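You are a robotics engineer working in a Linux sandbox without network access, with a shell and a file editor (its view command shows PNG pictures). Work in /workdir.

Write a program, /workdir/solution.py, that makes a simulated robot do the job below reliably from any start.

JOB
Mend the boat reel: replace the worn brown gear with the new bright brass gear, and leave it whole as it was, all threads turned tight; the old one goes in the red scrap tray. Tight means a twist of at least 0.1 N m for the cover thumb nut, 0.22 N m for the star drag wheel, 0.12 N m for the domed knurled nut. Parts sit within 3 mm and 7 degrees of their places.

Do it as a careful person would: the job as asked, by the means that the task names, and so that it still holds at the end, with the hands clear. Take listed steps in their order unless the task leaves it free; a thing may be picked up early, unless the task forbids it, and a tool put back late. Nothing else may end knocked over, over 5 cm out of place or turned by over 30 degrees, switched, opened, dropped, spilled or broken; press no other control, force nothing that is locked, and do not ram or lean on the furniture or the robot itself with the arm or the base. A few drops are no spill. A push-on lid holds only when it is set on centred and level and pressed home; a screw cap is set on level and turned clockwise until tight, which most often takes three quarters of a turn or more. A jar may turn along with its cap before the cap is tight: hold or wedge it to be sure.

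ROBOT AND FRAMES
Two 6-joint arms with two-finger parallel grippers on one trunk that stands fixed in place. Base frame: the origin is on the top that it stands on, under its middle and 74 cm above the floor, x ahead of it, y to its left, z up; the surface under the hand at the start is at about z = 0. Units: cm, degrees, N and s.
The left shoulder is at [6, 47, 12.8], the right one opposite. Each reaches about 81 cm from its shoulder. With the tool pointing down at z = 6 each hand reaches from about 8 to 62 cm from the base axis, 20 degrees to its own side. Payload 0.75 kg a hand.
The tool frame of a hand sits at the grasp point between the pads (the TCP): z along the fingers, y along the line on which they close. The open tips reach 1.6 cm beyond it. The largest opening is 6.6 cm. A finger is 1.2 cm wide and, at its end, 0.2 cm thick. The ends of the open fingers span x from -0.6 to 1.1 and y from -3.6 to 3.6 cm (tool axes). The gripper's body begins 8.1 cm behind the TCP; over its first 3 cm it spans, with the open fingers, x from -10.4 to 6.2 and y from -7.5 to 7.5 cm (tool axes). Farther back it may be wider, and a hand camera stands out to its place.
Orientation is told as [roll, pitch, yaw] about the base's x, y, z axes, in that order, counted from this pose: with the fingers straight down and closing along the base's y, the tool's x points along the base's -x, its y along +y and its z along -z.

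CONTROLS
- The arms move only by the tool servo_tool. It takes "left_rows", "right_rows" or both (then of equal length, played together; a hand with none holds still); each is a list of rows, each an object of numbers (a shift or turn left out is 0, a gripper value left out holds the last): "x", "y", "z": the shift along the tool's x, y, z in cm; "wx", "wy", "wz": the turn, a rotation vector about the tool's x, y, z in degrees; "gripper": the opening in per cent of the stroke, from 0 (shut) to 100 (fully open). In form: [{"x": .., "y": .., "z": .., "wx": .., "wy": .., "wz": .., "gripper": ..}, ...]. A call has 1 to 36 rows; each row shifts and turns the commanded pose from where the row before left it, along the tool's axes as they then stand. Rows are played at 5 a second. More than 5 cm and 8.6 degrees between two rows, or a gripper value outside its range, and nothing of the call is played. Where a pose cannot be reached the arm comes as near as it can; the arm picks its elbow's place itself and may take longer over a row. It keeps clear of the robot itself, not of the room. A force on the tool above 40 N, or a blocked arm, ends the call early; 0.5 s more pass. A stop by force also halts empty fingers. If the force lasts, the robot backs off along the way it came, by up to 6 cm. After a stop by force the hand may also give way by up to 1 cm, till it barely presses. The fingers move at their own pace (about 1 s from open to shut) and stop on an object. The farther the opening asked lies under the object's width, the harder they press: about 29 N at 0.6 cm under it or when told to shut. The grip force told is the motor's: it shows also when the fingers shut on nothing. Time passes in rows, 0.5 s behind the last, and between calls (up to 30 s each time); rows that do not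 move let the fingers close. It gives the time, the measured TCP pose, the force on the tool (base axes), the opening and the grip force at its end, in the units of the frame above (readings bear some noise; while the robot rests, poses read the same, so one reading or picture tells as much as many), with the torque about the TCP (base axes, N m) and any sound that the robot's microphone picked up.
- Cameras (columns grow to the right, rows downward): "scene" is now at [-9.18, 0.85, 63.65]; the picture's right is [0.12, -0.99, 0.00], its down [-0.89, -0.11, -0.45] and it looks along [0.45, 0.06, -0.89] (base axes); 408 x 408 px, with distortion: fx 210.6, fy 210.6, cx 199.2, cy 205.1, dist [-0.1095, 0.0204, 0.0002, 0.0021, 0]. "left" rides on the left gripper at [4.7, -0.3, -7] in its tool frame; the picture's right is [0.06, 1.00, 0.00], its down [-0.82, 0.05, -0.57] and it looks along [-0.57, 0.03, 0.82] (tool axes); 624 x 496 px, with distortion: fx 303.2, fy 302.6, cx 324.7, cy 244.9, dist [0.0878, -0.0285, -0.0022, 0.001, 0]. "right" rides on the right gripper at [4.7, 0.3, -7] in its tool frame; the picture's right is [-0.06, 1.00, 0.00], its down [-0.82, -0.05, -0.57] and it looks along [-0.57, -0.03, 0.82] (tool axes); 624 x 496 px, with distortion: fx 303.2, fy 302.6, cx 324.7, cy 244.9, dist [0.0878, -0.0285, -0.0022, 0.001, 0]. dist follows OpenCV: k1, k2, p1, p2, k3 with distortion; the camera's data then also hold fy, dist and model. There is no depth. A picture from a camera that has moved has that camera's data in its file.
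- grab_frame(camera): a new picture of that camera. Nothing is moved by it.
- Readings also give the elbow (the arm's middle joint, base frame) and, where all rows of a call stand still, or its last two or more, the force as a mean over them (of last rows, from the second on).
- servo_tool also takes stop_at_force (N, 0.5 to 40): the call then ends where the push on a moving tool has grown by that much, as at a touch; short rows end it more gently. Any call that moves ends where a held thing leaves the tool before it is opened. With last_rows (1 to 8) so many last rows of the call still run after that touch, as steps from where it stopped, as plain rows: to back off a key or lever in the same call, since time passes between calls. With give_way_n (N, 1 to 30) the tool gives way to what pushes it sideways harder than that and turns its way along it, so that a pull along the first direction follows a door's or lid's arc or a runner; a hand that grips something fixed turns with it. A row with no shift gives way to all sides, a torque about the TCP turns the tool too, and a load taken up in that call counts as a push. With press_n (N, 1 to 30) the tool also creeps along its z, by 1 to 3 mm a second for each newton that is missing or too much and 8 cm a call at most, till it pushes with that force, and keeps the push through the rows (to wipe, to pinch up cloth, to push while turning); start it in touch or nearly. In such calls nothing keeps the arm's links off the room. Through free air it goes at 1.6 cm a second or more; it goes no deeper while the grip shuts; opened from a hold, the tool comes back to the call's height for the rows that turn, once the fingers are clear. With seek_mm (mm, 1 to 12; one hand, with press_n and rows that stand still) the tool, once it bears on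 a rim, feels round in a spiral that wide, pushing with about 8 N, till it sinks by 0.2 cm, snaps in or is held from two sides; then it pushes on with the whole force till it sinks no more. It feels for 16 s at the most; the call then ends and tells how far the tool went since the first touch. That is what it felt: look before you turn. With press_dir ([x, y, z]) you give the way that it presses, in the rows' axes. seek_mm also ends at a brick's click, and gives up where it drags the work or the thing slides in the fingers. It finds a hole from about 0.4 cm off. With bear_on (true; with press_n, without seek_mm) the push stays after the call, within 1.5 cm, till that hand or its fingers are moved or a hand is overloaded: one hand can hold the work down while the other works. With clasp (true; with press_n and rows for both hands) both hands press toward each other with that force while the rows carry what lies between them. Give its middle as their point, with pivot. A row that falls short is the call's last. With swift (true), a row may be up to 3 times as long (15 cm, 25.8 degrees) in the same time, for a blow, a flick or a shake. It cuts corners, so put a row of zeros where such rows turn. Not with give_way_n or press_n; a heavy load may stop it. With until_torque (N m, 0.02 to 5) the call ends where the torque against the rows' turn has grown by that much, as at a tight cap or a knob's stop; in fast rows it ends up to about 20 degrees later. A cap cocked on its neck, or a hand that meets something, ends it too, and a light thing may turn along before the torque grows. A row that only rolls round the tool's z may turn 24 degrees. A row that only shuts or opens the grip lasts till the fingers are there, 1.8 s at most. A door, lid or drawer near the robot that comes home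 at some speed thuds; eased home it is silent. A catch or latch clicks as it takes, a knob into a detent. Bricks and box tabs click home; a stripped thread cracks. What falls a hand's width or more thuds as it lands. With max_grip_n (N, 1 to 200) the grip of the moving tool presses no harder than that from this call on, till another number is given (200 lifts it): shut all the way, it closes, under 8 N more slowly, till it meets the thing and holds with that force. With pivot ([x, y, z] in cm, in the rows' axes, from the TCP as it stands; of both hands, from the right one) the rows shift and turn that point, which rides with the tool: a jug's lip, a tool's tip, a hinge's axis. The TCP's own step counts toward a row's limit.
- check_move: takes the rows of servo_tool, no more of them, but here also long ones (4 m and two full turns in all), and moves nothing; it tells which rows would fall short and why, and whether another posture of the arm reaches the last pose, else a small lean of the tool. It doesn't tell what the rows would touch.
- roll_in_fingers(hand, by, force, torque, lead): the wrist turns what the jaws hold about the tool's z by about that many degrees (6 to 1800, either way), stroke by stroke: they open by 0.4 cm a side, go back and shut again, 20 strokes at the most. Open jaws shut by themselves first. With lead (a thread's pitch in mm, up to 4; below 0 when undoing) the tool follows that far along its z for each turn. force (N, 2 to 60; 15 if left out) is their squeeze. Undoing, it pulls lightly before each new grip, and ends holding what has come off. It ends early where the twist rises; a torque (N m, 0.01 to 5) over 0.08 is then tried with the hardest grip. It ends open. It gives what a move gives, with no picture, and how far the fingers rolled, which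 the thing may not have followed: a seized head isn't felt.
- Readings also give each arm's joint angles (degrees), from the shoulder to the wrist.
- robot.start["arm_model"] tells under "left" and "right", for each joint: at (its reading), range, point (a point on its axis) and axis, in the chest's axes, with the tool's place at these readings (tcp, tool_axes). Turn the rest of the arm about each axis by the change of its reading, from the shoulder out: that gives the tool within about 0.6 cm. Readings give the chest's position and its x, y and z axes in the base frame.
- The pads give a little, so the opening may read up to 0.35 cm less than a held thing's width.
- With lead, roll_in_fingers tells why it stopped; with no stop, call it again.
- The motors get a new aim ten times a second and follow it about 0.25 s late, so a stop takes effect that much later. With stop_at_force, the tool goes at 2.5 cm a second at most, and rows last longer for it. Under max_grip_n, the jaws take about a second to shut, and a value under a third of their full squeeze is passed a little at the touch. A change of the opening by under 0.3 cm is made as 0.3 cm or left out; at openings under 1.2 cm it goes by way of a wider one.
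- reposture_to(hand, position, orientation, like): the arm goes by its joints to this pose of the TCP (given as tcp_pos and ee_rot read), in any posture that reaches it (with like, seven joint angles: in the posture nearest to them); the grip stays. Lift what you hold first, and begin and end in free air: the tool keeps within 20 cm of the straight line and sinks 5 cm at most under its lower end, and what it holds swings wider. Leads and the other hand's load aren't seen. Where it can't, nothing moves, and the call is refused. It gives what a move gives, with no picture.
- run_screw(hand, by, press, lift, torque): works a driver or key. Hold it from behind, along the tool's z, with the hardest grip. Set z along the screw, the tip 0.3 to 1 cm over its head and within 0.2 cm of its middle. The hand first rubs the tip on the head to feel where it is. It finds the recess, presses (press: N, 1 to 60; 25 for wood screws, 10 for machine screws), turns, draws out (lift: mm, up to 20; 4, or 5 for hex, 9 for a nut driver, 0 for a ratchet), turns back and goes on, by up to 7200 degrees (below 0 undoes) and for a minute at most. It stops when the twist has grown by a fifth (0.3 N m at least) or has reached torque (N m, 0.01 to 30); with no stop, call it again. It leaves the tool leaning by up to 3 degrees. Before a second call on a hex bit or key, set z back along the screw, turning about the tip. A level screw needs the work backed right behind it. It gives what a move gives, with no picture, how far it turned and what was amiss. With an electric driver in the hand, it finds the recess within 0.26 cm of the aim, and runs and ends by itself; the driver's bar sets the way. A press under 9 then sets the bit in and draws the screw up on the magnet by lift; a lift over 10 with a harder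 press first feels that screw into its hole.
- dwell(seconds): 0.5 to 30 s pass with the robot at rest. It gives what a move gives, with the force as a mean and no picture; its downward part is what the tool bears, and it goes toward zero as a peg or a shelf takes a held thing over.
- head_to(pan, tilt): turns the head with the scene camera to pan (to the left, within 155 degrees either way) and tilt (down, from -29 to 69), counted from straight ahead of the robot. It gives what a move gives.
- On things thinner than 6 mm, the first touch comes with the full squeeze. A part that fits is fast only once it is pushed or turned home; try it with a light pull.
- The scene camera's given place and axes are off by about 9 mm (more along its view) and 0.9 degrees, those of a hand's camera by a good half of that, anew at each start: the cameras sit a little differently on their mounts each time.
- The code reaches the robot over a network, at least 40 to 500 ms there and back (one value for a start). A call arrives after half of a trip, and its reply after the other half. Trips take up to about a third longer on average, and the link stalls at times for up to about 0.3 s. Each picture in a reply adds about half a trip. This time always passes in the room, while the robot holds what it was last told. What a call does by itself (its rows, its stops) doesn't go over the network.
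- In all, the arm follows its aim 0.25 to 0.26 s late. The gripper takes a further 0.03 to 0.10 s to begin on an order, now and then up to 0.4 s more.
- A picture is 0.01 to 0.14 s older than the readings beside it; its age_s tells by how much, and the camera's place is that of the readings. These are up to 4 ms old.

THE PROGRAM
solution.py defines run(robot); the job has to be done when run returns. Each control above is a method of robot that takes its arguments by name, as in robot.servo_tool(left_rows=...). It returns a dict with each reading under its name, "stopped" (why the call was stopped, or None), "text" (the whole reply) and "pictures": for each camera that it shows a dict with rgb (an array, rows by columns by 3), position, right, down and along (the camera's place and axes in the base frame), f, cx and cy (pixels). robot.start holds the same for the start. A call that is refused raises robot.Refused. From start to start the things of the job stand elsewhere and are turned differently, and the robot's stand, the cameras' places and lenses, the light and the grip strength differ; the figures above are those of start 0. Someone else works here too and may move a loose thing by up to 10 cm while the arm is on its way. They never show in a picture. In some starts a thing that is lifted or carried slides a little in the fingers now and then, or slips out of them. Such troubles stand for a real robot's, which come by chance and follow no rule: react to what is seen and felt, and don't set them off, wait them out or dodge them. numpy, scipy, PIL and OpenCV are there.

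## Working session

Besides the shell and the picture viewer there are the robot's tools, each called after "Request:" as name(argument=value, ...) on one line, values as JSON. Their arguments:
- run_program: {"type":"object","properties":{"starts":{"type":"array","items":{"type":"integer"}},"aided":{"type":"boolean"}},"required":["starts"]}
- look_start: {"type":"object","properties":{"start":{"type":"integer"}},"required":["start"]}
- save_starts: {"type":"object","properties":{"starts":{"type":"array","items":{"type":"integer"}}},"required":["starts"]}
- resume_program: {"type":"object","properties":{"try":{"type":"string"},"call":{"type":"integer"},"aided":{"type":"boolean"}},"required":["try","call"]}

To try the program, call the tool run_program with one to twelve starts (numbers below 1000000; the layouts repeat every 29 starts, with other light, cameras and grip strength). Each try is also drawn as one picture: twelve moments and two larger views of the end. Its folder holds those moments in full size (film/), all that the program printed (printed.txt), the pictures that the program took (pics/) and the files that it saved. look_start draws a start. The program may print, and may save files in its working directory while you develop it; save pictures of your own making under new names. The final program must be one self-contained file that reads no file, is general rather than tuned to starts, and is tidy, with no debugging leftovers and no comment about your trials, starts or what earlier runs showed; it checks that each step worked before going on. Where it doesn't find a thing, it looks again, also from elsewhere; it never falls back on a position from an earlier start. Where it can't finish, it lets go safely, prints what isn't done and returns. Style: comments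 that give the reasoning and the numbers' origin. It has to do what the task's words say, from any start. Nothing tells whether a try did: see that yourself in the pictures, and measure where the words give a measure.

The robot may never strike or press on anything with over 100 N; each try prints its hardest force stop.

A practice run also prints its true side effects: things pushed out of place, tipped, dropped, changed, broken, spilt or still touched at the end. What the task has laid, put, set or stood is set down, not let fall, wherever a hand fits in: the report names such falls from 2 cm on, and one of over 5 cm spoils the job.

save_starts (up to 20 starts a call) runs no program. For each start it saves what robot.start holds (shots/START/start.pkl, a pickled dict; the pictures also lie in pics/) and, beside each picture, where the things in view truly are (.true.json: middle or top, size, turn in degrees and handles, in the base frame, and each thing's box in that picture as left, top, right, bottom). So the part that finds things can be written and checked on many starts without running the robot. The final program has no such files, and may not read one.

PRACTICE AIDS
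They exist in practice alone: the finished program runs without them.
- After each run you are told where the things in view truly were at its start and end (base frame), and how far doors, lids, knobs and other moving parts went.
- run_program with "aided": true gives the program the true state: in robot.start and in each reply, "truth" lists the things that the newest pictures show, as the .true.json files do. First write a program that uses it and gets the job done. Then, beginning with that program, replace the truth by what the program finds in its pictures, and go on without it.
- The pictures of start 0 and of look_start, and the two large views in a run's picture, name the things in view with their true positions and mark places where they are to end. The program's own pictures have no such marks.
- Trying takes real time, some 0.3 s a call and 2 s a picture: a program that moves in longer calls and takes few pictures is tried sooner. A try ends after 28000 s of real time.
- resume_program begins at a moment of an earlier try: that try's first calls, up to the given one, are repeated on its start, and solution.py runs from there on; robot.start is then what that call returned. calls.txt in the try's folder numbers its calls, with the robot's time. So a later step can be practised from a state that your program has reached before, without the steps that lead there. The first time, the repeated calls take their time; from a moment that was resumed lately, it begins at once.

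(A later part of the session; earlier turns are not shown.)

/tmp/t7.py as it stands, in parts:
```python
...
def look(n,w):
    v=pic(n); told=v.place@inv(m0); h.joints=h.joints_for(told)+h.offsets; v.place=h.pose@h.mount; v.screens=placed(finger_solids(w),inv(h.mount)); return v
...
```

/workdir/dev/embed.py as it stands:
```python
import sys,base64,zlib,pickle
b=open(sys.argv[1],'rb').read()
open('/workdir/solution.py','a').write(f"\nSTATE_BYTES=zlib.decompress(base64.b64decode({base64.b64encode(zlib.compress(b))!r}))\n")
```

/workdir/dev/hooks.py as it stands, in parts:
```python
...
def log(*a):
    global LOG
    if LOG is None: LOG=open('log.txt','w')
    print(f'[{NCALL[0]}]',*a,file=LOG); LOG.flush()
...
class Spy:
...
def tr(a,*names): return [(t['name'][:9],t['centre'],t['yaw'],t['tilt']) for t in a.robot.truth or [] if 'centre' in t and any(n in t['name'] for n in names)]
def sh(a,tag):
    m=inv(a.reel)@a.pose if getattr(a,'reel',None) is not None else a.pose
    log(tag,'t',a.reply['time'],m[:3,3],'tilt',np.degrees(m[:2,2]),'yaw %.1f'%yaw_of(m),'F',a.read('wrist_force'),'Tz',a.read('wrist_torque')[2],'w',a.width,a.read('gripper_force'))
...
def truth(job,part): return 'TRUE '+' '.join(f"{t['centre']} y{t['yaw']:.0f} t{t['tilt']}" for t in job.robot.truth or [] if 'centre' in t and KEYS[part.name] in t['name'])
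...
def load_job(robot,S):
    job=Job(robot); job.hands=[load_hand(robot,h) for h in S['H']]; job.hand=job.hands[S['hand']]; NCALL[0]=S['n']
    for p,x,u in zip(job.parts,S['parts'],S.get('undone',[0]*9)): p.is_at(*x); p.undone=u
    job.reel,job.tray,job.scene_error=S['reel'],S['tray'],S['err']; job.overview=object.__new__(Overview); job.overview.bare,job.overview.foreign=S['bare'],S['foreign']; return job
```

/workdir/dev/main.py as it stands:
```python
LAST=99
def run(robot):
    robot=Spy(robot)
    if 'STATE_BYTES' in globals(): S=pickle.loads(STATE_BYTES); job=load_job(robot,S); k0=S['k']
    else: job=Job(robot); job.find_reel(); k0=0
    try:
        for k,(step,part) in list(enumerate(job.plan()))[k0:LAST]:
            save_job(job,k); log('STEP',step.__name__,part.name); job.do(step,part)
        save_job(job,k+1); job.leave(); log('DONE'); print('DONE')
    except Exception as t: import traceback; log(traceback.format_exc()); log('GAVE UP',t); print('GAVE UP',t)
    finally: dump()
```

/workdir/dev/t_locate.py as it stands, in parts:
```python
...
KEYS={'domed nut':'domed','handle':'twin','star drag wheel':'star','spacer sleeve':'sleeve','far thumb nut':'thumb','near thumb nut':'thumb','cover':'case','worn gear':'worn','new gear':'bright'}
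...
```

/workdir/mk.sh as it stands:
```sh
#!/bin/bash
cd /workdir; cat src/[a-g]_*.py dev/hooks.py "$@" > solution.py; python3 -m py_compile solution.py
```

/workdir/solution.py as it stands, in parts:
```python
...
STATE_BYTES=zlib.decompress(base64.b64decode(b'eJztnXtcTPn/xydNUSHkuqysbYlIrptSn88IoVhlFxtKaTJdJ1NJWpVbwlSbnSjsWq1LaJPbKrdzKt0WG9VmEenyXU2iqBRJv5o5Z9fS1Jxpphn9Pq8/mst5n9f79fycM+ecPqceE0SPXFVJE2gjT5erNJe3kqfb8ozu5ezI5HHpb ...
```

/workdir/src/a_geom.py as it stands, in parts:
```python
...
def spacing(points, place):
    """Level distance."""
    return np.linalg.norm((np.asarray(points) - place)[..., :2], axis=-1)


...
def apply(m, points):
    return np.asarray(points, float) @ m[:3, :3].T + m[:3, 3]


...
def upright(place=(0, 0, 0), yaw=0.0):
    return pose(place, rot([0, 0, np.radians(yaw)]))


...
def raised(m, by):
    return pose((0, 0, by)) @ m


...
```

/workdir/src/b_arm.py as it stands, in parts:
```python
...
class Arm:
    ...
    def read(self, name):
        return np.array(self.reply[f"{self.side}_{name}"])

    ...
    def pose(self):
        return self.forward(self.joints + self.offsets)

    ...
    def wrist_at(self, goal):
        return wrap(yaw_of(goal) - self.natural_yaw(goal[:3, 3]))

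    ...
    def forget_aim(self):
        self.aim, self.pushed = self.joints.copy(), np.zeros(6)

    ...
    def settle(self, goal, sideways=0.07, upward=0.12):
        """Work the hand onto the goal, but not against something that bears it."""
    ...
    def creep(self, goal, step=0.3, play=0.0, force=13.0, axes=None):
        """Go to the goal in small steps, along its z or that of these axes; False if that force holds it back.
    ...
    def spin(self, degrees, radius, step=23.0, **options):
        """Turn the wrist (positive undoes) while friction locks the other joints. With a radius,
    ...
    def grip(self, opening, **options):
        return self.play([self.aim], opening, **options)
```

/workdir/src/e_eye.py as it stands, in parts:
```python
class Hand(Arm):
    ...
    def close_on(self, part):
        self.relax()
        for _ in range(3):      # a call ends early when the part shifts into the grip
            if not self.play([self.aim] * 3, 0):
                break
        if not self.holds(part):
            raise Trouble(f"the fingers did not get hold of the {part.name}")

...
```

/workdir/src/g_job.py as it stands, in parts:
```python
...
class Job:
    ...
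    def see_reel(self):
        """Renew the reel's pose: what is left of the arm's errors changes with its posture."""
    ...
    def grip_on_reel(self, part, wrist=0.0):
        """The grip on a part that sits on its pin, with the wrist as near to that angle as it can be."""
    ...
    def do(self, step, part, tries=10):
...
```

Request:
resume_program(try="052_start2004", call=27, aided=true)

```text
start 2004: the program ran to its end; ended at 87 s after 72 calls; force stops 0; side effects: bt nut is still touched; picture: runs/067_start2004/film.png
truly, at the start (base frame, cm): bright brass gear middle [20.4, -16.9, 1.6], turned -31.0 degrees; gear case cover middle [22.0, 1.0, 9.9], turned -90.0 degrees; twin knob handle middle [22.0, -0.3, 15.6], turned -90.0 degrees; cover thumb nut middle [24.1, 3.8, 11.3], turned -90.0 degrees; cover thumb nut middle [19.9, 3.8, 11.3], turned -90.0 degrees; star drag wheel middle [22.0, -0.5, 13.2], turned -90.0 degrees; domed knurled nut middle [22.0, -0.3, 15.3], turned -90.0 degrees; red scrap tray top [21.3, 18.0, 0.4], turned -90.0 degrees; red scrap tray middle [21.3, 18.0, 1.1], turned -90.0 degrees; yellow parts board middle [22.9, -22.3, 0.9], turned -91.0 degrees; surf reel spool middle [30.8, 38.8, 3.0], turned -90.0 degrees; leaflet middle [53.4, 1.3, 13.3], turned -92.0 degrees; clutch hood middle [20.3, 38.5, 1.7], turned -90.0 degrees; white parts board middle [27.2, 45.0, 0.8], turned -90.0 degrees; roller clutch middle [19.8, 46.2, 1.6], turned -90.0 degrees; surf reel rotor middle [30.6, 50.5, 3.7], turned -90.0 degrees
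truly, at the end (base frame, cm): bright brass gear middle [20.4, -16.9, 1.6], turned -31.0 degrees; gear case cover middle [22.0, 1.0, 9.9], turned -90.0 degrees; white spacer sleeve middle [22.0, -0.3, 11.5], turned -90.0 degrees; twin knob handle middle [22.0, -0.3, 15.6], turned -90.0 degrees; cover thumb nut middle [24.1, 3.8, 11.3], turned -90.0 degrees; cover thumb nut middle [19.9, 3.8, 11.3], turned -90.0 degrees; star drag wheel middle [22.0, -0.5, 13.2], turned -90.0 degrees; domed knurled nut middle [22.0, -0.3, 15.3], turned -90.0 degrees; red scrap tray top [21.3, 18.0, 0.4], turned -90.0 degrees; red scrap tray middle [21.3, 18.0, 1.1], turned -90.0 degrees; yellow parts board middle [22.9, -22.3, 0.9], turned -91.0 degrees; leaflet middle [53.4, 1.3, 13.3], turned -92.0 degrees; clutch hood middle [20.3, 38.5, 1.7], turned -90.0 degrees; surf reel spool middle [30.8, 38.8, 3.0], turned -90.0 degrees
[24] reel p0024 0.85 [ 0.01  0.02  0.03 -0.12 -0.07 -0.05]
[24] at t 34.7 [ 0.39 -0.32 20.05] tilt [ 0.23 -0.21] yaw -151.0 F [ 0.5 -4.1  5.5] Tz 0.06 w 3.2 0.3
[36] low t 43.9 [-0.03 -0.06 16.06] tilt [-0.01 -0.22] yaw -151.4 F [  5.7 -16.1   7.7] Tz 0.01 w 3.21 0.0
[36] [('twin knob', [22.0, -0.3, 15.5], -90.0, 0), ('domed knu', [22.0, -0.3, 15.3], -90.0, 0)]
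[43] closed t 50.3 [ 0.01  0.04 16.61] tilt [-0.01  0.  ] yaw -151.4 F [-1.   5.7 -3.5] Tz 0.01 w 1.96 29.6
[45] -80.7 -90.0 -0.22 1.96 [-0.01  0.03 16.6 ]
[47] -81.3 -90.0 0.25 1.95 [-0.02  0.03 16.61]
[49] -82.8 -90.0 0.29 1.95 [-0.01  0.03 16.61]
[59] blocked 14 0.75 -0.14
[61] low t 62.2 [-0.15  0.33 16.08] tilt [-0.02 -0.21] yaw -151.0 F [-2.8 11.4 -6.3] Tz -0.05 w 3.15 0.1
[61] [('twin knob', [22.0, -0.3, 15.6], -90.0, 0), ('domed knu', [22.0, -0.3, 15.3], -90.0, 0)]
[72] closed t 72.4 [-0.03  0.02 16.39] tilt [-0.14  0.04] yaw -151.5 F [ 0.6 -4.3  8.2] Tz 0.02 w 1.92 29.9
[74] -80.9 -90.0 -0.19 1.96 [-0.03  0.03 16.38]
[76] -81.6 -90.0 0.27 1.95 [-0.03  0.03 16.38]
[78] -82.6 -90.0 0.29 1.95 [-0.03  0.03 16.38]
[82] blocked 17 0.27 -0.27
[84] low t 79.5 [ 0.03  0.08 16.59] tilt [ 0.04 -0.11] yaw -152.4 F [-6.6 20.7 -7.9] Tz 0.05 w 3.15 0.0
[84] [('twin knob', [22.0, -0.3, 15.6], -90.0, 0), ('domed knu', [22.0, -0.3, 15.3], -90.0, 0)]
[89] closed t 84.5 [ 0.01  0.05 16.24] tilt [ 0.03 -0.09] yaw -151.3 F [-3.6 11.5  0.2] Tz -0.05 w 1.96 30.2
[91] -80.6 -90.0 -0.19 1.96 [-0.02  0.03 16.24]
[93] -81.3 -90.0 0.28 1.95 [-0.02  0.03 16.23]
[95] -82.2 -90.0 0.25 1.95 [-0.03  0.02 16.22]
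```

```bash
cd /workdir && for f in $(ls -t runs/*/log.txt | head -60); do if grep -q DONE $f; then echo == $f; grep "turn domed" $f | tail -4 | cut -c1-150; fi; done | head -90; ls runs/052_start2001
```

```text
== runs/053_start2004/log.txt
[71] turn domed nut 322 1317 {} Tz 0.02 w 1.98 [-0.03 -0.03  2.15] 
[77] turn domed nut 322 1639 {} Tz -0.01 w 1.95 [-0.03 -0.05  2.25] 
[83] turn domed nut 322 1961 {} Tz -0.05 w 1.96 [-0.02  0.03  2.34] 
[91] turn domed nut 322 2283 {} Tz 0.0 w 1.96 [-0.02  0.04  2.38] 
== runs/049_start303/log.txt
[1141] turn domed nut -317 275 {'until_torque': 0.08} Tz 0.02 w 1.95 [ 0.07 -0.01  2.  ] 
[1149] turn domed nut -303 -28 {'until_torque': 0.08} Tz -0.24 w 1.95 [ 0.13 -0.04  1.98] 
[1155] turn domed nut -12 -40 {'until_torque': 0.216} Tz -0.2 w 1.94 [0.05 0.03 1.87] 
[1158] turn domed nut -19 -59 {'until_torque': 0.216} Tz -0.08 w 1.95 [-0.01  0.07  1.83] 
== runs/049_start296/log.txt
[1141] turn domed nut -318 269 {'until_torque': 0.08} Tz 0.04 w 1.98 [ 0.08 -0.03  2.03] 
[1145] turn domed nut -277 -8 {'until_torque': 0.08} Tz -0.03 w 1.94 [0.05 0.05 2.1 ] 
[1149] turn domed nut -20 -28 {'until_torque': 0.216} Tz -0.04 w 1.98 [0.04 0.06 1.99] 
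[1152] turn domed nut -3 -30 {'until_torque': 0.216} Tz -0.16 w 1.98 [0.02 0.04 1.91] 
== runs/049_start317/log.txt
[1252] turn domed nut -260 6 {'until_torque': 0.08} Tz -0.07 w 1.95 [-0.06 -0.01  2.05] 
[1262] turn domed nut -34 -28 {'until_torque': 0.216} Tz 0.27 w 1.96 [-0.04 -0.07  1.83] 
[1265] turn domed nut -3 -31 {'until_torque': 0.216} Tz -0.03 w 1.96 [-0.02 -0.13  1.84] 
[1268] turn domed nut -1 -32 {'until_torque': 0.18} Tz -0.13 w 1.96 [-0.03 -0.17  1.84] 
== runs/049_start299/log.txt
[1174] turn domed nut -13 -13 {'until_torque': 0.216} Tz -0.12 w 1.98 [ 0.04 -0.01  2.02] 
[1177] turn domed nut -35 -48 {'until_torque': 0.216} Tz 0.2 w 1.93 [ 0.09 -0.03  2.01] 
[1180] turn domed nut -35 -83 {'until_torque': 0.18} Tz 0.28 w 1.96 [ 0.04 -0.04  2.  ] 
[1183] turn domed nut -19 -102 {'until_torque': 0.18} Tz -0.03 w 1.96 [ 0.03 -0.01  1.98] 
== runs/049_start300/log.txt
[1093] turn domed nut -315 287 {'until_torque': 0.08} Tz 0.01 w 1.94 [ 0.07 -0.01  2.  ] 
[1097] turn domed nut -283 5 {'until_torque': 0.08} Tz -0.21 w 1.81 [ 0.65 -0.09  1.97] 
[1103] turn domed nut -6 -2 {'until_torque': 0.216} Tz -0.1 w 1.97 [0.04 0.05 1.82] 
[1106] turn domed nut -2 -3 {'until_torque': 0.216} Tz -0.12 w 1.97 [0.05 0.05 1.82] 
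== runs/049_start297/log.txt
[1096] turn domed nut -318 270 {'until_torque': 0.08} Tz 0.04 w 1.98 [0.06 0.01 2.11] 
[1100] turn domed nut -281 -11 {'until_torque': 0.08} Tz -0.26 w 1.95 [0.09 0.02 2.03] 
[1106] turn domed nut -7 -18 {'until_torque': 0.216} Tz -0.11 w 1.95 [-0.    0.04  1.97] 
[1109] turn domed nut -1 -20 {'until_torque': 0.216} Tz -0.23 w 1.95 [0.01 0.03 1.97] 
== runs/049_start302/log.txt
[1257] turn domed nut -315 283 {'until_torque': 0.08} Tz 0.02 w 1.95 [-0.05 -0.    1.97] 
[1261] turn domed nut -290 -7 {'until_torque': 0.08} Tz -0.16 w 1.92 [-0.24  0.33  1.92] 
[1269] turn domed nut -11 -18 {'until_torque': 0.216} Tz -0.12 w 1.95 [-0.02 -0.11  1.89] 
[1272] turn domed nut -2 -20 {'until_torque': 0.216} Tz -0.09 w 1.96 [-0.01 -0.14  1.89] 
== runs/049_start314/log.txt
[1157] turn domed nut -318 268 {'until_torque': 0.08} Tz 0.04 w 1.98 [-0.03 -0.03  2.04] 
[1161] turn domed nut -294 -25 {'until_torque': 0.08} Tz -0.01 w 1.96 [-0.03 -0.05  2.05] 
[1169] turn domed nut -13 -38 {'until_torque': 0.216} Tz -0.11 w 1.96 [-0.06  0.    1.85] 
[1172] turn domed nut -20 -59 {'until_torque': 0.216} Tz -0.22 w 1.98 [-0.03  0.02  1.85] 
== runs/049_start290/log.txt
[1154] turn domed nut -254 -3 {'until_torque': 0.08} Tz 0.01 w 1.95 [-0.03  0.03  1.88] 
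[1158] turn domed nut -35 -38 {'until_torque': 0.216} Tz 0.26 w 1.95 [0.01 0.04 1.87] 
[1161] turn domed nut -20 -58 {'until_torque': 0.216} Tz -0.15 w 1.98 [0.01 0.02 1.87] 
[1164] turn domed nut -1 -59 {'until_torque': 0.18} Tz -0.12 w 1.98 [ 0.03 -0.02  1.88] 
== runs/047_start315/log.txt
== runs/045_start1003/log.txt
[1221] turn domed nut -318 273 {'until_torque': 0.08} Tz 0.06 w 1.95 [-0.03  0.11  2.04] 
[1227] turn domed nut -274 -1 {'until_torque': 0.08} Tz -0.03 w 1.69 [0.79 0.05 2.01] 
[1233] turn domed nut -23 -24 {'until_torque': 0.216} Tz -0.09 w 1.93 [0.01 0.04 2.03] 
[1236] turn domed nut -20 -44 {'until_torque': 0.216} Tz -0.05 w 1.96 [-0.06  0.11  2.02] 
== runs/045_start318/log.txt
[1200] turn domed nut -318 266 {'until_torque': 0.08} Tz 0.04 w 1.96 [ 0.07 -0.04  2.03] 
[1204] turn domed nut -287 -21 {'until_torque': 0.08} Tz -0.2 w 1.96 [ 0.13 -0.07  2.03] 
[1211] turn domed nut -23 -44 {'until_torque': 0.216} Tz -0.08 w 1.96 [-0.03  0.03  1.93] 
[1214] turn domed nut -3 -47 {'until_torque': 0.216} Tz -0.17 w 1.98 [-0.    0.01  1.92] 
== runs/045_start315/log.txt
[1378] turn domed nut -320 262 {'until_torque': 0.08} Tz 0.06 w 1.98 [-0.07  0.11  2.03] 
[1385] turn domed nut -295 -33 {'until_torque': 0.08} Tz -0.04 w 1.96 [-0.12  0.06  1.81] 
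[1396] turn domed nut -33 -66 {'until_torque': 0.216} Tz -0.06 w 1.96 [-0.06 -0.08  1.98] 
[1399] turn domed nut -5 -70 {'until_torque': 0.216} Tz -0.12 w 1.96 [-0.09 -0.17  1.95] 
== runs/045_start291/log.txt
[1248] turn domed nut -321 253 {'until_torque': 0.08} Tz 0.06 w 1.95 [-0.02  0.01  1.93] 
[1252] turn domed nut -274 -21 {'until_torque': 0.08} Tz -0.01 w 1.91 [-0.01 -0.04  1.88] 
[1256] turn domed nut -16 -36 {'until_torque': 0.216} Tz -0.12 w 1.98 [-0.02 -0.02  1.82] 
[1259] turn domed nut -2 -38 {'until_torque': 0.216} Tz -0.15 w 1.98 [ 0.01 -0.08  1.81] 
== runs/045_start304/log.txt
[1164] turn domed nut -315 -28 {'until_torque': 0.08} Tz -0.02 w 1.95 [-0.05  0.02  2.06] 
[1172] turn domed nut -53 -82 {'until_torque': 0.08} Tz -0.28 w 1.95 [ 0.02 -0.04  1.9 ] 
[1176] turn domed nut -22 -104 {'until_torque': 0.216} Tz -0.1 w 1.95 [-0.01 -0.09  1.87] 
[1179] turn domed nut -2 -105 {'until_torque': 0.216} Tz -0.11 w 1.95 [-0.01 -0.12  1.86] 
== runs/045_start294/log.txt
[1144] turn domed nut -319 267 {'until_torque': 0.08} Tz 0.05 w 1.98 [-0.07  0.01  2.01] 
[1148] turn domed nut -264 4 {'until_torque': 0.08} Tz -0.22 w 1.95 [-0.2   0.06  1.85] 
[1155] turn domed nut -34 -30 {'until_torque': 0.216} Tz 0.03 w 1.95 [-0.08 -0.14  1.86] 
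[1158] turn domed nut -1 -31 {'until_torque': 0.216} Tz -0.13 w 1.95 [-0.07 -0.2   1.89] 
== runs/045_start301/log.txt
[1118] turn domed nut -315 285 {'until_torque': 0.08} Tz 0.02 w 1.94 [-0.06  0.09  2.09] 
[1122] turn domed nut -282 3 {'until_torque': 0.08} Tz -0.1 w 1.84 [-0.28  0.56  2.05] 
[1130] turn domed nut -3 0 {'until_torque': 0.216} Tz -0.12 w 1.97 [ 0.   -0.13  1.77] 
[1133] turn domed nut -2 -1 {'until_torque': 0.216} Tz -0.13 w 1.94 [ 0.   -0.19  1.77] 
== runs/045_start295/log.txt
[1119] turn domed nut -317 272 {'until_torque': 0.08} Tz 0.03 w 1.97 [0.02 0.04 1.94] 
[1127] turn domed nut -287 -15 {'until_torque': 0.08} Tz -0.09 w 1.95 [0.1  0.02 2.03] 
[1134] turn domed nut -21 -37 {'until_torque': 0.216} Tz -0.09 w 1.95 [-0.04  0.07  1.84] 
calls.txt
film
film.png
pics
printed.txt
solution.py
```

```bash
cd /workdir && cat > /tmp/probe.py <<'EOF'
def run(robot):
    robot=Spy(robot); S=pickle.loads(STATE_BYTES); job=load_job(robot,S); h=job.hand; h.take(robot.start); h.forget_aim()
    part=job.stack[0]; job.see_reel(); sh(h,'at')
    def curve(ks):
        out=[]
        for k in ks:
            h.spin(k,0,4); v=h.look(); T=h.read('wrist_torque')[2]; out.append((round(h.wrist),round(tr(h,'domed')[0][2]),float(T)))
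            if abs(T)>0.24: break
        log(out)
    def take():
        g=raised(job.grip_on_reel(part,h.wrist_at(h.pose)),0.25); h.creep(g,0.2); h.settle(g); h.close_on(part); sh(h,'closed')
    take(); curve([3,5,10,20,40,40]); curve([-40,-30,-10,-10,-5,-5,-5,-5,-5,-5,-5]); curve([3,5,10,20,40,40])
    h.grip(part.opening); h.spin(-80-h.wrist_at(h.pose),0)
    g=job.grip_on_reel(part,-80); h.creep(raised(g,-0.35),0.3); h.look(); sh(h,'low'); log(tr(h,'twin','domed'))
    h.creep(raised(g,0.3),0.2); h.spin(140,0); take()
    curve([-10,-20,-20,-20,-10,-10,-5,-5,-5,-5,-5,-5,-5]); curve([3,5,10,20,40,40])
    print(open('log.txt').read())
EOF
./mk.sh /tmp/probe.py; python3 dev/embed.py runs/053_start2004/state_0.pkl
```

```text
(no output)
```

Request:
resume_program(try="052_start2004", call=27, aided=true)

```text
start 2004: the program ran to its end; ended at 133 s after 114 calls; force stops 0; side effects: bt nut is still touched; picture: runs/068_start2004/film.png
truly, at the start (base frame, cm): bright brass gear middle [20.4, -16.9, 1.6], turned -31.0 degrees; gear case cover middle [22.0, 1.0, 9.9], turned -90.0 degrees; twin knob handle middle [22.0, -0.3, 15.6], turned -90.0 degrees; cover thumb nut middle [24.1, 3.8, 11.3], turned -90.0 degrees; cover thumb nut middle [19.9, 3.8, 11.3], turned -90.0 degrees; star drag wheel middle [22.0, -0.5, 13.2], turned -90.0 degrees; domed knurled nut middle [22.0, -0.3, 15.3], turned -90.0 degrees; red scrap tray top [21.3, 18.0, 0.4], turned -90.0 degrees; red scrap tray middle [21.3, 18.0, 1.1], turned -90.0 degrees; yellow parts board middle [22.9, -22.3, 0.9], turned -91.0 degrees; surf reel spool middle [30.8, 38.8, 3.0], turned -90.0 degrees; leaflet middle [53.4, 1.3, 13.3], turned -92.0 degrees;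 clutch hood middle [20.3, 38.5, 1.7], turned -90.0 degrees; white parts board middle [27.2, 45.0, 0.8], turned -90.0 degrees; roller clutch middle [19.8, 46.2, 1.6], turned -90.0 degrees; surf reel rotor middle [30.6, 50.5, 3.7], turned -90.0 degrees
truly, at the end (base frame, cm): bright brass gear middle [20.4, -16.9, 1.6], turned -31.0 degrees; gear case cover middle [22.0, 1.0, 9.9], turned -90.0 degrees; white spacer sleeve middle [22.0, -0.3, 11.5], turned -90.0 degrees; twin knob handle middle [22.0, -0.3, 15.6], turned -92.0 degrees; cover thumb nut middle [19.9, 3.8, 11.3], turned -90.0 degrees; star drag wheel middle [22.0, -0.5, 13.2], turned -90.0 degrees; domed knurled nut middle [22.0, -0.3, 15.3], turned 43.0 degrees; red scrap tray top [21.3, 18.0, 0.4], turned -90.0 degrees; red scrap tray middle [21.3, 18.0, 1.1], turned -90.0 degrees; yellow parts board middle [22.9, -22.3, 0.9], turned -91.0 degrees; leaflet middle [53.4, 1.3, 13.3], turned -92.0 degrees; clutch hood middle [20.3, 38.5, 1.7], turned -90.0 degrees; surf reel spool middle [30.8, 38.8, 3.0], turned -90.0 degrees
[24] reel p0024 0.85 [ 0.01  0.02  0.03 -0.12 -0.07 -0.05]
[24] at t 34.7 [ 0.39 -0.32 20.05] tilt [ 0.23 -0.21] yaw -151.0 F [ 0.5 -4.1  5.5] Tz 0.06 w 3.2 0.3
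[41] closed t 49.7 [-0.01  0.01 16.72] tilt [-0.1   0.18] yaw -151.4 F [-0.5  0.3  0.3] Tz 0.0 w 1.92 30.0
[53] [(-80, -88, -0.12), (-75, -83, -0.07), (-65, -73, -0.07), (-45, -53, -0.06), (-5, -13, -0.07), (35, 28, -0.05)]
[75] [(-4, -12, 0.06), (-34, -42, 0.03), (-44, -52, 0.03), (-54, -62, 0.04), (-59, -67, 0.06), (-64, -72, 0.03), (-69, -77, 0.04), (-74, -82, 0.09), (-79, -87, 0.14), (-84, -92, 0.17), (-89, -96, 0.22)]
[87] [(-88, -96, -0.17), (-83, -92, -0.17), (-72, -82, -0.07), (-52, -62, -0.06), (-12, -21, -0.04), (28, 18, -0.04)]
[97] low t 97.5 [ 0.05 -0.04 16.04] tilt [ 0.12 -0.04] yaw -151.2 F [  7.  -18.3  11.3] Tz -0.02 w 3.16 0.0
[97] [('twin knob', [22.0, -0.3, 15.6], -90.0, 1), ('domed knu', [22.0, -0.3, 15.3], 18.0, 0)]
[111] closed t 110.9 [-0.01  0.01 16.87] tilt [-0.19 -0.04] yaw -12.1 F [-0.2  0.4 -0.1] Tz 0.01 w 1.96 30.1
[125] [(47, 8, 0.05), (27, -12, 0.06), (7, -32, 0.08), (-13, -52, 0.04), (-23, -62, 0.04), (-33, -72, 0.18), (-37, -73, 0.25)]
[137] [(-36, -73, -0.17), (-31, -67, -0.03), (-21, -57, -0.11), (-1, -37, 0.01), (39, 3, -0.08), (79, 43, -0.04)]
```

```bash
cd /workdir && cat > dev/curves.py <<'EOF'
def yaw_true(job,part):
    h=job.hand; h.look(); c=apply(h.reel,part.seat[:3,3])
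    T=[t for t in job.robot.truth or [] if 'centre' in t and KEYS[part.name] in t['name']]
    if not T: return None
    t=min(T,key=lambda t:spacing(np.array(t['centre']),c)); return t['yaw']
def curve(job,part,ks,limit,tag):
    h=job.hand; out=[(round(h.wrist),yaw_true(job,part),float(h.read('wrist_torque')[2]))]
    for k in ks:
        b=h.wrist; h.spin(k,part.crank,4); T=float(h.read('wrist_torque')[2]); out.append((round(h.wrist),yaw_true(job,part),T))
        part.undone+=h.wrist-b; part.pose=part.pose@upright(yaw=h.wrist-b)
        if T>limit: break
    log('CURVE',tag,part.name,' '.join(f'{a}/{b}:{c}' for a,b,c in out))
def curves(job,part,tag):
    curve(job,part,[3,3,4,5,5,5,5,10],9,tag+' undo'); curve(job,part,[-10]+[-4]*14,min(1.8*part.tight,part.tight+.12)+0.02,tag+' do')
    log('CURVE others',[(t['name'][:9],t['centre'],t['yaw'],t['tilt'],t.get('foot_top_z')) for t in job.robot.truth or [] if 'centre' in t and t['centre'][2]>8 and 'leaf' not in t['name']])
_un=Job.unscrew
def un(s,part): curves(s,part,'FOUND'); _un(s,part)
Job.unscrew=un
_so=Job.screw_on
def so(s,part): _so(s,part); curves(s,part,'LEFT')
Job.screw_on=so
EOF
./mk.sh dev/curves.py dev/main.py
```

```text
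(no output)
```

Request:
run_program(starts=[2001,2002,2003], aided=true)

```text
start 2001: the program ran to its end; ended at 1740 s after 1437 calls; force stops 0; side effects: none; picture: runs/069_start2001/film.png
truly, at the start (base frame, cm): bright brass gear middle [15.8, -12.1, 1.6], turned -44.0 degrees; gear case cover middle [22.0, 1.0, 9.9], turned -90.0 degrees; twin knob handle middle [22.0, -0.3, 15.6], turned -90.0 degrees; cover thumb nut middle [24.1, 3.8, 11.3], turned -90.0 degrees; cover thumb nut middle [19.9, 3.8, 11.3], turned -90.0 degrees; star drag wheel middle [22.0, -0.5, 13.2], turned -90.0 degrees; domed knurled nut middle [22.0, -0.3, 15.3], turned -90.0 degrees; red scrap tray top [21.3, 18.0, 0.4], turned -90.0 degrees; leaflet middle [46.6, 9.9, 13.3], turned -79.0 degrees; red scrap tray middle [21.3, 18.0, 1.1], turned -90.0 degrees; yellow parts board middle [12.9, -20.7, 0.9], turned -94.0 degrees; surf reel spool middle [30.8, 38.8, 3.0], turned -90.0 degrees; clutch hood middle [20.3, 38.5, 1.7], turned -90.0 degrees
truly, at the end (base frame, cm): gear case cover middle [22.0, 0.9, 9.9], turned -90.0 degrees; white spacer sleeve middle [22.0, -0.3, 11.5], turned 156.0 degrees; twin knob handle middle [22.0, -0.3, 15.6], turned -91.0 degrees; cover thumb nut middle [24.1, 3.8, 11.3], turned 3.0 degrees; cover thumb nut middle [19.9, 3.8, 11.3], turned -107.0 degrees; star drag wheel middle [22.1, -0.1, 13.2], turned 64.0 degrees; domed knurled nut middle [22.0, -0.3, 15.3], turned -153.0 degrees; worn brown gear middle [21.7, 18.5, 1.2], turned -34.0 degrees; red scrap tray top [21.3, 18.0, 0.4], turned -90.0 degrees; surf reel spool middle [30.8, 38.8, 3.0], turned -90.0 degrees; clutch hood middle [20.3,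 38.5, 1.7], turned -90.0 degrees; surf reel rotor middle [30.6, 50.5, 3.7], turned -90.0 degrees; white parts board middle [27.2, 45.0, 0.8], turned -90.0 degrees; roller clutch middle [19.8, 46.2, 1.6], turned -90.0 degrees; red scrap tray middle [21.3, 18.0, 1.1], turned -90.0 degrees; yellow parts board middle [12.9, -20.7, 0.9], turned -94.0 degrees
DONE

start 2002: the program ran to its end; ended at 1837 s after 1457 calls; force stops 0; side effects: none; picture: runs/069_start2002/film.png
truly, at the start (base frame, cm): bright brass gear middle [14.5, -5.7, 0.8], turned -176.0 degrees; gear case cover middle [27.0, -4.0, 9.9], turned -90.0 degrees; white spacer sleeve middle [27.0, -5.3, 11.5], turned -90.0 degrees; twin knob handle middle [27.0, -5.3, 15.6], turned -90.0 degrees; cover thumb nut middle [29.1, -1.2, 11.3], turned -90.0 degrees; cover thumb nut middle [24.9, -1.2, 11.3], turned -90.0 degrees; star drag wheel middle [27.0, -5.5, 13.2], turned -90.0 degrees; domed knurled nut middle [27.0, -5.3, 15.3], turned -90.0 degrees; red scrap tray top [26.3, 13.0, 0.4], turned -90.0 degrees; red scrap tray middle [26.3, 13.0, 1.1], turned -90.0 degrees; yellow parts board middle [31.2, -26.0, 0.9], turned -90.0 degrees; surf reel spool middle [35.8, 33.8, 3.0], turned -90.0 degrees; clutch hood middle [25.3, 33.5, 1.7], turned -90.0 degrees; leaflet middle [60.2, 1.9, 13.3], turned -88.0 degrees; roller clutch middle [24.8, 41.2, 1.6], turned -90.0 degrees; white parts board middle [32.2, 40.0, 0.8], turned -90.0 degrees
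truly, at the end (base frame, cm): gear case cover middle [27.0, -4.1, 9.9], turned -90.0 degrees; twin knob handle middle [27.0, -5.3, 15.6], turned -90.0 degrees; cover thumb nut middle [29.1, -1.2, 11.3], turned 33.0 degrees; cover thumb nut middle [24.9, -1.2, 11.3], turned 63.0 degrees; star drag wheel middle [27.1, -5.1, 13.2], turned 63.0 degrees; domed knurled nut middle [27.0, -5.3, 15.3], turned 71.0 degrees; worn brown gear middle [25.7, 12.7, 1.2], turned -43.0 degrees; red scrap tray top [26.3, 13.0, 0.4], turned -90.0 degrees; surf reel spool middle [35.8, 33.8, 3.0], turned -90.0 degrees; surf reel rotor middle [35.6, 45.5, 3.7], turned -90.0 degrees; roller clutch middle [24.8, 41.2, 1.6], turned -90.0 degrees; clutch hood middle [25.3, 33.5, 1.7], turned -90.0 degrees; pinion bearing middle [24.8, 47.8, 1.6], turned -90.0 degrees; white parts board middle [32.2, 40.0, 0.8], turned -90.0 degrees; yellow parts board middle [31.2, -26.0, 0.9], turned -90.0 degrees; red scrap tray middle [26.3, 13.0, 1.1], turned -90.0 degrees
DONE

start 2003: the program ran to its end; ended at 2190 s after 1498 calls; force stops 0; side effects: none; picture: runs/069_start2003/film.png
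truly, at the start (base frame, cm): bright brass gear middle [13.5, -12.2, 0.8], turned -55.0 degrees; gear case cover middle [27.0, -4.0, 9.9], turned -90.0 degrees; white spacer sleeve middle [27.0, -5.3, 11.5], turned -90.0 degrees; twin knob handle middle [27.0, -5.3, 15.6], turned -90.0 degrees; cover thumb nut middle [29.1, -1.2, 11.3], turned -90.0 degrees; cover thumb nut middle [24.9, -1.2, 11.3], turned -90.0 degrees; star drag wheel middle [27.0, -5.5, 13.2], turned -90.0 degrees; domed knurled nut middle [27.0, -5.3, 15.3], turned -90.0 degrees; red scrap tray top [26.3, 13.0, 0.4], turned -90.0 degrees; red scrap tray middle [26.3, 13.0, 1.1], turned -90.0 degrees; yellow parts board middle [31.2, -26.0, 0.9], turned -90.0 degrees; leaflet middle [53.1, -4.4, 13.3], turned -91.0 degrees; surf reel spool middle [35.8, 33.8, 3.0], turned -90.0 degrees; clutch hood middle [25.3, 33.5, 1.7], turned -90.0 degrees; roller clutch middle [24.8, 41.2, 1.6], turned -90.0 degrees; white parts board middle [32.2, 40.0, 0.8], turned -90.0 degrees
truly, at the end (base frame, cm): gear case cover middle [27.0, -4.1, 9.9], turned -90.0 degrees; twin knob handle middle [27.0, -5.3, 15.6], turned -91.0 degrees; cover thumb nut middle [29.1, -1.2, 11.3], turned 96.0 degrees; cover thumb nut middle [24.9, -1.2, 11.3], turned 91.0 degrees; star drag wheel middle [27.2, -5.2, 13.2], turned 42.0 degrees; domed knurled nut middle [27.0, -5.3, 15.3], turned 53.0 degrees; worn brown gear middle [26.1, 13.2, 1.2], turned -140.0 degrees; red scrap tray top [26.3, 13.0, 0.4], turned -90.0 degrees; roller clutch middle [24.8, 41.2, 1.6], turned -90.0 degrees; surf reel rotor middle [35.6, 45.5, 3.7], turned -90.0 degrees; surf reel spool middle [35.8, 33.8, 3.0], turned -90.0 degrees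; pinion bearing middle [24.8, 47.8, 1.6], turned -90.0 degrees; clutch hood middle [25.3, 33.5, 1.7], turned -90.0 degrees; white parts board middle [32.2, 40.0, 0.8], turned -90.0 degrees; yellow parts board middle [31.2, -26.0, 0.9], turned -90.0 degrees; red scrap tray middle [26.3, 13.0, 1.1], turned -90.0 degrees
DONE
```

```bash
cd /workdir; for r in runs/069_*; do echo == $r; grep -E "CURVE (FOUND|LEFT)|TROUBLE" $r/log.txt | sed 's/\.0:/:/g' | cut -c1-330; done
```

```text
== runs/069_start2001
[52] CURVE FOUND undo domed nut -77/-90:-0.01 -74/-87:-0.13 -71/-84:-0.09 -67/-81:-0.12 -62/-76:-0.04 -57/-70:-0.05 -52/-65:-0.02 -47/-60:-0.04 -37/-50:-0.05
[75] CURVE FOUND do domed nut -37/-50:-0.05 -46/-60:0.01 -50/-64:0.03 -54/-68:0.03 -58/-72:0.05 -62/-76:0.07 -66/-80:0.08 -70/-84:0.1 -74/-88:0.14 -77/-91:0.15 -81/-95:0.21 -85/-98:0.28
[196] CURVE FOUND undo star drag wheel -53/-90:-0.06 -51/-88:-0.21 -48/-85:-0.19 -43/-80:-0.11 -38/-75:-0.1 -33/-70:-0.07 -28/-65:-0.08 -23/-60:-0.08 -13/-50:-0.07
[219] CURVE FOUND do star drag wheel -13/-50:-0.07 -22/-60:0.05 -26/-63:0.1 -30/-67:0.05 -34/-71:0.07 -38/-75:0.08 -42/-79:0.13 -46/-83:0.15 -50/-87:0.22 -54/-91:0.27 -57/-94:0.3 -61/-98:0.37
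[369] CURVE FOUND undo far thumb nut -76/-90:-0.02 -74/-88:-0.17 -71/-84:-0.11 -67/-80:-0.09 -61/-75:-0.07 -57/-70:-0.04 -52/-65:-0.06 -46/-60:-0.07 -36/-50:-0.06
[388] CURVE FOUND do far thumb nut -36/-50:-0.06 -46/-59:0.04 -50/-64:0.02 -54/-68:0.04 -58/-71:0.03 -62/-76:0.07 -66/-79:0.08 -69/-83:0.09 -73/-86:0.16 -77/-89:0.21
[471] CURVE FOUND undo near thumb nut -77/-90:0.02 -75/-89:-0.17 -72/-86:-0.13 -67/-82:-0.06 -62/-77:-0.04 -57/-72:-0.03 -52/-67:-0.05 -47/-62:-0.05 -37/-52:-0.05
[490] CURVE FOUND do near thumb nut -37/-52:-0.05 -47/-61:0.07 -51/-65:0.02 -54/-69:0.04 -58/-73:0.07 -62/-77:0.04 -66/-81:0.09 -70/-85:0.15 -74/-89:0.19 -78/-92:0.26
[904] CURVE LEFT undo near thumb nut 42/-108:-0.15 45/-106:-0.19 48/-103:-0.15 52/-99:-0.16 57/-94:-0.05 62/-89:-0.05 67/-84:-0.07 72/-79:-0.04 82/-69:-0.05
[921] CURVE LEFT do near thumb nut 82/-69:-0.05 73/-79:0.05 69/-82:0.01 65/-87:0.03 61/-90:0.04 57/-94:0.05 53/-98:0.09 49/-102:0.15 46/-105:0.24
[1029] CURVE LEFT undo far thumb nut 37/0:-0.2 39/2:-0.2 42/5:-0.18 46/9:-0.16 52/14:-0.09 57/20:-0.06 62/24:-0.03 67/30:-0.05 77/39:-0.05
[1046] CURVE LEFT do far thumb nut 77/39:-0.05 68/30:0.08 64/26:0.07 60/22:0.04 56/18:0.08 52/14:0.11 48/10:0.19 44/7:0.18 40/3:0.21
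[1229] CURVE LEFT undo star drag wheel 28/62:-0.31 30/65:-0.38 34/68:-0.29 38/73:-0.25 43/78:-0.13 49/83:-0.06 54/88:-0.05 59/93:-0.08 69/103:-0.09
[1248] CURVE LEFT do star drag wheel 69/103:-0.09 59/94:0.09 56/90:0.09 51/86:0.06 47/82:0.07 43/78:0.12 40/75:0.23 36/71:0.24 32/67:0.26 29/64:0.4
[1412] CURVE LEFT undo domed nut 19/-155:-0.14 21/-155:-0.22 24/-154:-0.25 29/-149:-0.16 34/-144:-0.03 39/-139:-0.05 44/-134:-0.03 49/-129:-0.06 59/-119:-0.05
[1429] CURVE LEFT do domed nut 59/-119:-0.05 50/-128:0.05 46/-132:0.06 42/-136:0.04 38/-140:0.07 34/-144:0.09 30/-148:0.12 26/-150:0.2 23/-153:0.27
== runs/069_start2002
[52] CURVE FOUND undo domed nut -78/-90:0.02 -75/-88:-0.11 -72/-85:-0.11 -68/-81:-0.07 -63/-76:-0.04 -58/-70:-0.06 -53/-65:-0.02 -48/-61:-0.04 -38/-51:-0.08
[75] CURVE FOUND do domed nut -38/-51:-0.08 -47/-60:0.04 -51/-64:0.05 -55/-68:0.05 -59/-72:0.04 -63/-76:0.11 -67/-80:0.07 -71/-83:0.11 -75/-87:0.15 -79/-92:0.16 -83/-95:0.2 -87/-98:0.27
[208] CURVE FOUND undo star drag wheel -43/-90:-0.04 -41/-88:-0.21 -37/-84:-0.17 -33/-80:-0.12 -28/-75:-0.09 -23/-70:-0.08 -18/-65:-0.07 -13/-60:-0.11 -3/-50:-0.09
[231] CURVE FOUND do star drag wheel -3/-50:-0.09 -12/-59:0.08 -16/-63:0.03 -20/-67:0.04 -24/-71:0.06 -28/-75:0.08 -32/-79:0.09 -36/-83:0.16 -39/-86:0.25 -43/-90:0.3 -47/-94:0.33 -51/-98:0.45
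[393] CURVE FOUND undo far thumb nut -77/-90:0.01 -75/-88:-0.13 -72/-85:-0.15 -68/-81:-0.07 -62/-76:-0.06 -57/-71:-0.03 -52/-67:-0.05 -47/-62:-0.07 -37/-52:-0.05
[412] CURVE FOUND do far thumb nut -37/-52:-0.05 -46/-61:0.04 -51/-65:0.03 -55/-69:0.08 -58/-73:0.1 -63/-77:0.08 -66/-81:0.11 -70/-84:0.17 -74/-88:0.2 -78/-92:0.26
[489] CURVE FOUND undo near thumb nut -77/-90:0.01 -74/-87:-0.15 -71/-85:-0.11 -67/-80:-0.11 -62/-75:-0.06 -57/-70:-0.09 -52/-65:-0.03 -47/-60:-0.08 -37/-50:-0.07
[508] CURVE FOUND do near thumb nut -37/-50:-0.07 -47/-60:0.05 -50/-63:0.06 -54/-68:0.03 -59/-72:0.05 -63/-76:0.04 -66/-79:0.13 -70/-83:0.19 -74/-87:0.18 -78/-90:0.24
[959] CURVE LEFT undo near thumb nut -12/54:-0.18 -9/55:-0.16 -6/55:-0.22 -2/55:-0.11 3/56:-0.15 8/57:-0.18 13/62:-0.15 18/67:-0.15 29/77:-0.04
[966] CURVE LEFT do near thumb nut 29/77:-0.04 20/68:0.16 15/65:0.15 11/63:0.23
[1082] CURVE LEFT undo far thumb nut 61/28:-0.2 64/28:-0.09 67/28:-0.12 70/28:-0.21 75/29:-0.24 80/29:-0.17 85/29:-0.21 90/30:-0.15 100/38:-0.19
[1085] CURVE LEFT do far thumb nut 100/38:-0.19 92/33:0.22
[1260] CURVE LEFT undo star drag wheel 39/62:-0.3 41/65:-0.37 45/68:-0.33 49/72:-0.2 54/78:-0.15 60/83:-0.05 65/88:-0.09 70/92:-0.08 79/102:-0.1
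[1279] CURVE LEFT do star drag wheel 79/102:-0.1 71/93:0.08 67/89:0.08 62/85:0.05 58/81:0.07 55/77:0.12 51/74:0.21 47/70:0.29 43/66:0.35 40/63:0.47
[1431] CURVE LEFT undo domed nut 38/70:-0.17 41/70:-0.13 43/70:-0.22 48/73:-0.21 53/78:-0.05 58/83:-0.04 63/88:-0.07 68/93:-0.07 78/103:-0.03
[1448] CURVE LEFT do domed nut 78/103:-0.03 69/94:0.06 65/90:0.06 61/86:0.02 57/82:0.05 53/78:0.1 49/75:0.16 45/73:0.23 42/71:0.26
== runs/069_start2003
[54] CURVE FOUND undo domed nut -80/-90:-0.02 -78/-87:-0.13 -75/-85:-0.09 -71/-81:-0.1 -66/-76:-0.1 -61/-71:-0.08 -56/-66:-0.05 -51/-61:-0.04 -41/-51:-0.08
[75] CURVE FOUND do domed nut -41/-51:-0.08 -50/-60:0.08 -54/-64:0.06 -58/-69:0.06 -62/-72:0.09 -66/-76:0.12 -70/-80:0.11 -74/-84:0.12 -78/-88:0.15 -81/-92:0.2 -85/-96:0.24
[202] CURVE FOUND undo star drag wheel -45/-90:0.01 -42/-88:-0.2 -39/-84:-0.2 -35/-80:-0.18 -30/-75:-0.15 -25/-71:-0.12 -20/-66:-0.18 -15/-61:-0.09 -5/-50:-0.12
[223] CURVE FOUND do star drag wheel -5/-50:-0.12 -14/-59:0.12 -18/-63:0.11 -22/-67:0.08 -26/-71:0.15 -30/-75:0.14 -33/-79:0.16 -37/-83:0.24 -41/-86:0.29 -45/-90:0.3 -49/-94:0.42
[374] CURVE FOUND undo far thumb nut -79/-90:-0.03 -77/-88:-0.16 -74/-85:-0.16 -70/-81:-0.14 -65/-76:-0.11 -60/-71:-0.07 -55/-66:-0.08 -50/-61:-0.09 -40/-51:-0.07
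[393] CURVE FOUND do far thumb nut -40/-51:-0.07 -49/-60:0.02 -53/-64:0.06 -57/-68:0.03 -61/-72:0.08 -64/-76:0.13 -69/-80:0.11 -73/-84:0.14 -76/-87:0.19 -80/-91:0.24
[478] CURVE FOUND undo near thumb nut -79/-90:-0.01 -77/-88:-0.15 -74/-85:-0.13 -70/-80:-0.06 -65/-76:-0.03 -60/-71:-0.04 -55/-66:0.02 -50/-61:-0.01 -40/-51:-0.1
[499] CURVE FOUND do near thumb nut -40/-51:-0.1 -49/-60:0.06 -53/-64:0.05 -57/-68:0.02 -61/-72:0.07 -65/-76:0.04 -69/-80:0.05 -73/-84:0.09 -77/-87:0.18 -80/-90:0.2 -84/-92:0.25
[932] CURVE LEFT undo near thumb nut 49/86:-0.13 51/87:-0.2 55/89:-0.2 58/93:-0.17 64/98:-0.06 69/103:-0.06 74/108:-0.03 79/113:0.0 89/123:-0.02
[947] CURVE LEFT do near thumb nut 89/123:-0.02 80/114:0.04 76/110:0.02 71/105:-0.01 68/102:0.06 64/98:0.07 60/94:0.15 56/91:0.21
[1049] CURVE LEFT undo far thumb nut 41/94:-0.18 43/94:-0.19 46/94:-0.24 50/95:-0.29 55/95:-0.22 61/95:-0.11 65/96:-0.24 70/96:-0.23 81/96:-0.16
[1052] CURVE LEFT do far thumb nut 81/96:-0.16 72/96:0.23
[1203] TROUBLE the fingers did not get hold of the star drag wheel
[1252] CURVE LEFT undo star drag wheel 84/37:-0.32 87/40:-0.36 90/43:-0.37 94/47:-0.23 100/53:-0.13 105/58:-0.06 110/63:-0.07 115/68:-0.06 125/78:-0.05
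[1269] CURVE LEFT do star drag wheel 125/78:-0.05 116/69:0.04 112/65:0.05 108/60:0.03 104/57:0.06 100/53:0.16 96/49:0.24 93/46:0.35 89/42:0.38
[1276] TROUBLE the handle is not where it was
[1472] CURVE LEFT undo domed nut 41/52:-0.16 44/53:-0.2 47/53:-0.18 51/53:-0.23 56/59:-0.16 61/64:-0.02 67/69:-0.03 72/74:-0.04 82/84:-0.04
[1489] CURVE LEFT do domed nut 82/84:-0.04 72/75:0.06 68/71:0.06 65/67:0.06 60/63:0.03 57/59:0.11 53/56:0.2 49/54:0.22 45/53:0.29
```

```bash
cd /workdir && grep -E "CHECKPOINT" runs/069_start2001/log.txt | tr '\n' ' '; grep "CURVE others" runs/069_start2002/log.txt | cut -c1-600; cat >> dev/curves.py <<'EOF'
_po=Job.put_on
def po(s,part): _po(s,part); log('CURVE PUT',part.name,yaw_true(s,part),truth(s,part))
Job.put_on=po
EOF
cat > /tmp/probe.py <<'EOF'
def run(robot):
    robot=Spy(robot); S=pickle.loads(STATE_BYTES); job=load_job(robot,S)
    for i in (5,2,0):
        job.do(job.mount,job.stack[i],2)
    print(''.join(l.replace('.0:',':')[:330] for l in open('log.txt') if 'CURVE' in l and 'others' not in l or 'TROUBLE' in l or 'turn ' in l and 'Tz' in l and 0))
EOF
./mk.sh dev/curves.py /tmp/probe.py; python3 dev/embed.py runs/069_start2001/state_7.pkl
```

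```text
[23] CHECKPOINT 0 t 30.7 [131] CHECKPOINT 1 t 154.3 [166] CHECKPOINT 2 t 192.8 [301] CHECKPOINT 3 t 385.6 [340] CHECKPOINT 4 t 425.7 [442] CHECKPOINT 5 t 550.4 [543] CHECKPOINT 6 t 674.7 [593] CHECKPOINT 7 t 725.2 [642] CHECKPOINT 8 t 777.8 [730] CHECKPOINT 9 t 864.0 [801] CHECKPOINT 10 t 933.9 [924] CHECKPOINT 11 t 1086.8 [1049] CHECKPOINT 12 t 1242.1 [1100] CHECKPOINT 13 t 1296.6 [1251] CHECKPOINT 14 t 1516.3 [1298] CHECKPOINT 15 t 1561.2 [1432] CHECKPOINT 16 t 1729.5 [1436] CHECKPOINT 17 t 1734.8 [75] CURVE others [('gear case', [27.0, -4.0, 9.9], -90.0, 0, [8.4, 11.4]), ('white spa', [27.0, -5.3, 11.5], -90.0, 0, [10.3, 12.7]), ('twin knob', [27.0, -5.3, 15.5], -91.0, 0, [13.9, 17.2]), ('cover thu', [29.1, -1.2, 11.3], -90.0, 0, [10.6, 12.0]), ('cover thu', [24.9, -1.2, 11.3], -90.0, 0, [10.6, 12.0]), ('star drag', [27.0, -5.5, 13.2], -90.0, 0, [12.7, 13.7]), ('domed knu', [27.0, -5.3, 15.3], -98.0, 0, [14.5, 16.0])]
[231] CURVE others [('gear case', [27.0, -4.0, 9.9], -90.0, 0, [8.4, 11.4]), ('white spa', [27.0, -5.3, 11.5], -90.0, 0, [10.3, 12.7]), ('cover thu', [29.1, -1.2, 11.3], -90.0, 0, [10.6, 12.0]), ('cover thu', [24.9, -1.2, 11.3], -90.0, 0, [10.6, 12.0]), ('star drag', [27.0, -5.5, 13.2], -98.0, 0, [12.7, 13.7])]
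[412] CURVE others [('gear case', [27.0, -4.0, 9.9], -90.0, 0, [8.4, 11.4]), ('cover thu', [29.1, -1.2, 11.3], -92.0, 0, [10.6, 12.0]), ('cover thu', [24.9, -1.2, 11.3], -90.0, 0, [10.6, 12.0]), ('worn brow', [27.0, -5.3, 9.6], -90.0, 0, [8.8, 10.3])]
[508] CURVE others [('gear case', [27.0, -4.0, 9.9], -90.0, 0, [8.4, 11.4]), ('cover thu', [24.9, -1.2, 11.3], -90.0, 0, [10.6, 12.0])]
[966] CURVE others [('bright br', [27.0, -5.3, 9.6], 27.0, 0, [8.8, 10.3]), ('gear case', [27.0, -4.1, 9.9], -90.0, 0, [8.4, 11.4]), ('cover thu', [24.9, -1.2, 11.3], 63.0, 0, [10.6, 12.0])]
[1085] CURVE others [('bright br', [27.0, -5.3, 9.6], 27.0, 0, [8.8, 10.3]), ('gear case', [27.0, -4.1, 9.9], -90.0, 0, [8.4, 11.4]), ('cover thu', [29.1, -1.2, 11.3], 33.0, 0, [10.6, 12.0]), ('cover thu', [24.9, -1.2, 11.3], 63.0, 0, [10.6, 12.0])]
[1279] CURVE others [('bright br', [27.0, -5.3, 9.6], 27.0, 0, [8.8, 10.3]), ('gear case', [27.0, -4.1, 9.9], -90.0, 0, [8.4, 11.4]), ('white spa', [27.0, -5.3, 11.5], 35.0, 0, [10.3, 12.7]), ('cover thu', [29.1, -1.2, 11.3], 33.0, 0, [10.6, 12.0]), ('cover thu', [24.9, -1.2, 11.3], 63.0, 0, [10.6, 12.0]), ('star drag', [27.1, -5.1, 13.2], 63.0, 0, [12.7, 13.7])]
[1448] CURVE others [('bright br', [27.0, -5.3, 9.6], 27.0, 0, [8.8, 10.3]), ('gear case', [27.0, -4.1, 9.9], -90.0, 0, [8.4, 11.4]), ('white spa', [27.0, -5.3, 11.5], 35.0, 0, [10.3, 12.7]), ('twin knob', [27.0, -5.3, 15.6], -90.0, 0, [13.9, 17.2]), ('cover thu', [29.1, -1.2, 11.3], 33.0, 0, [10.6, 12.0]), ('cover thu', [24.9, -1.2, 11.3], 63.0, 0, [10.6, 12.0]), ('star drag', [27.1, -5.1, 13.2], 63.0, 0, [12.7, 13.7]), ('domed knu', [27.0, -5.3, 15.3], 71.0, 0, [14.5, 16.1])]
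```

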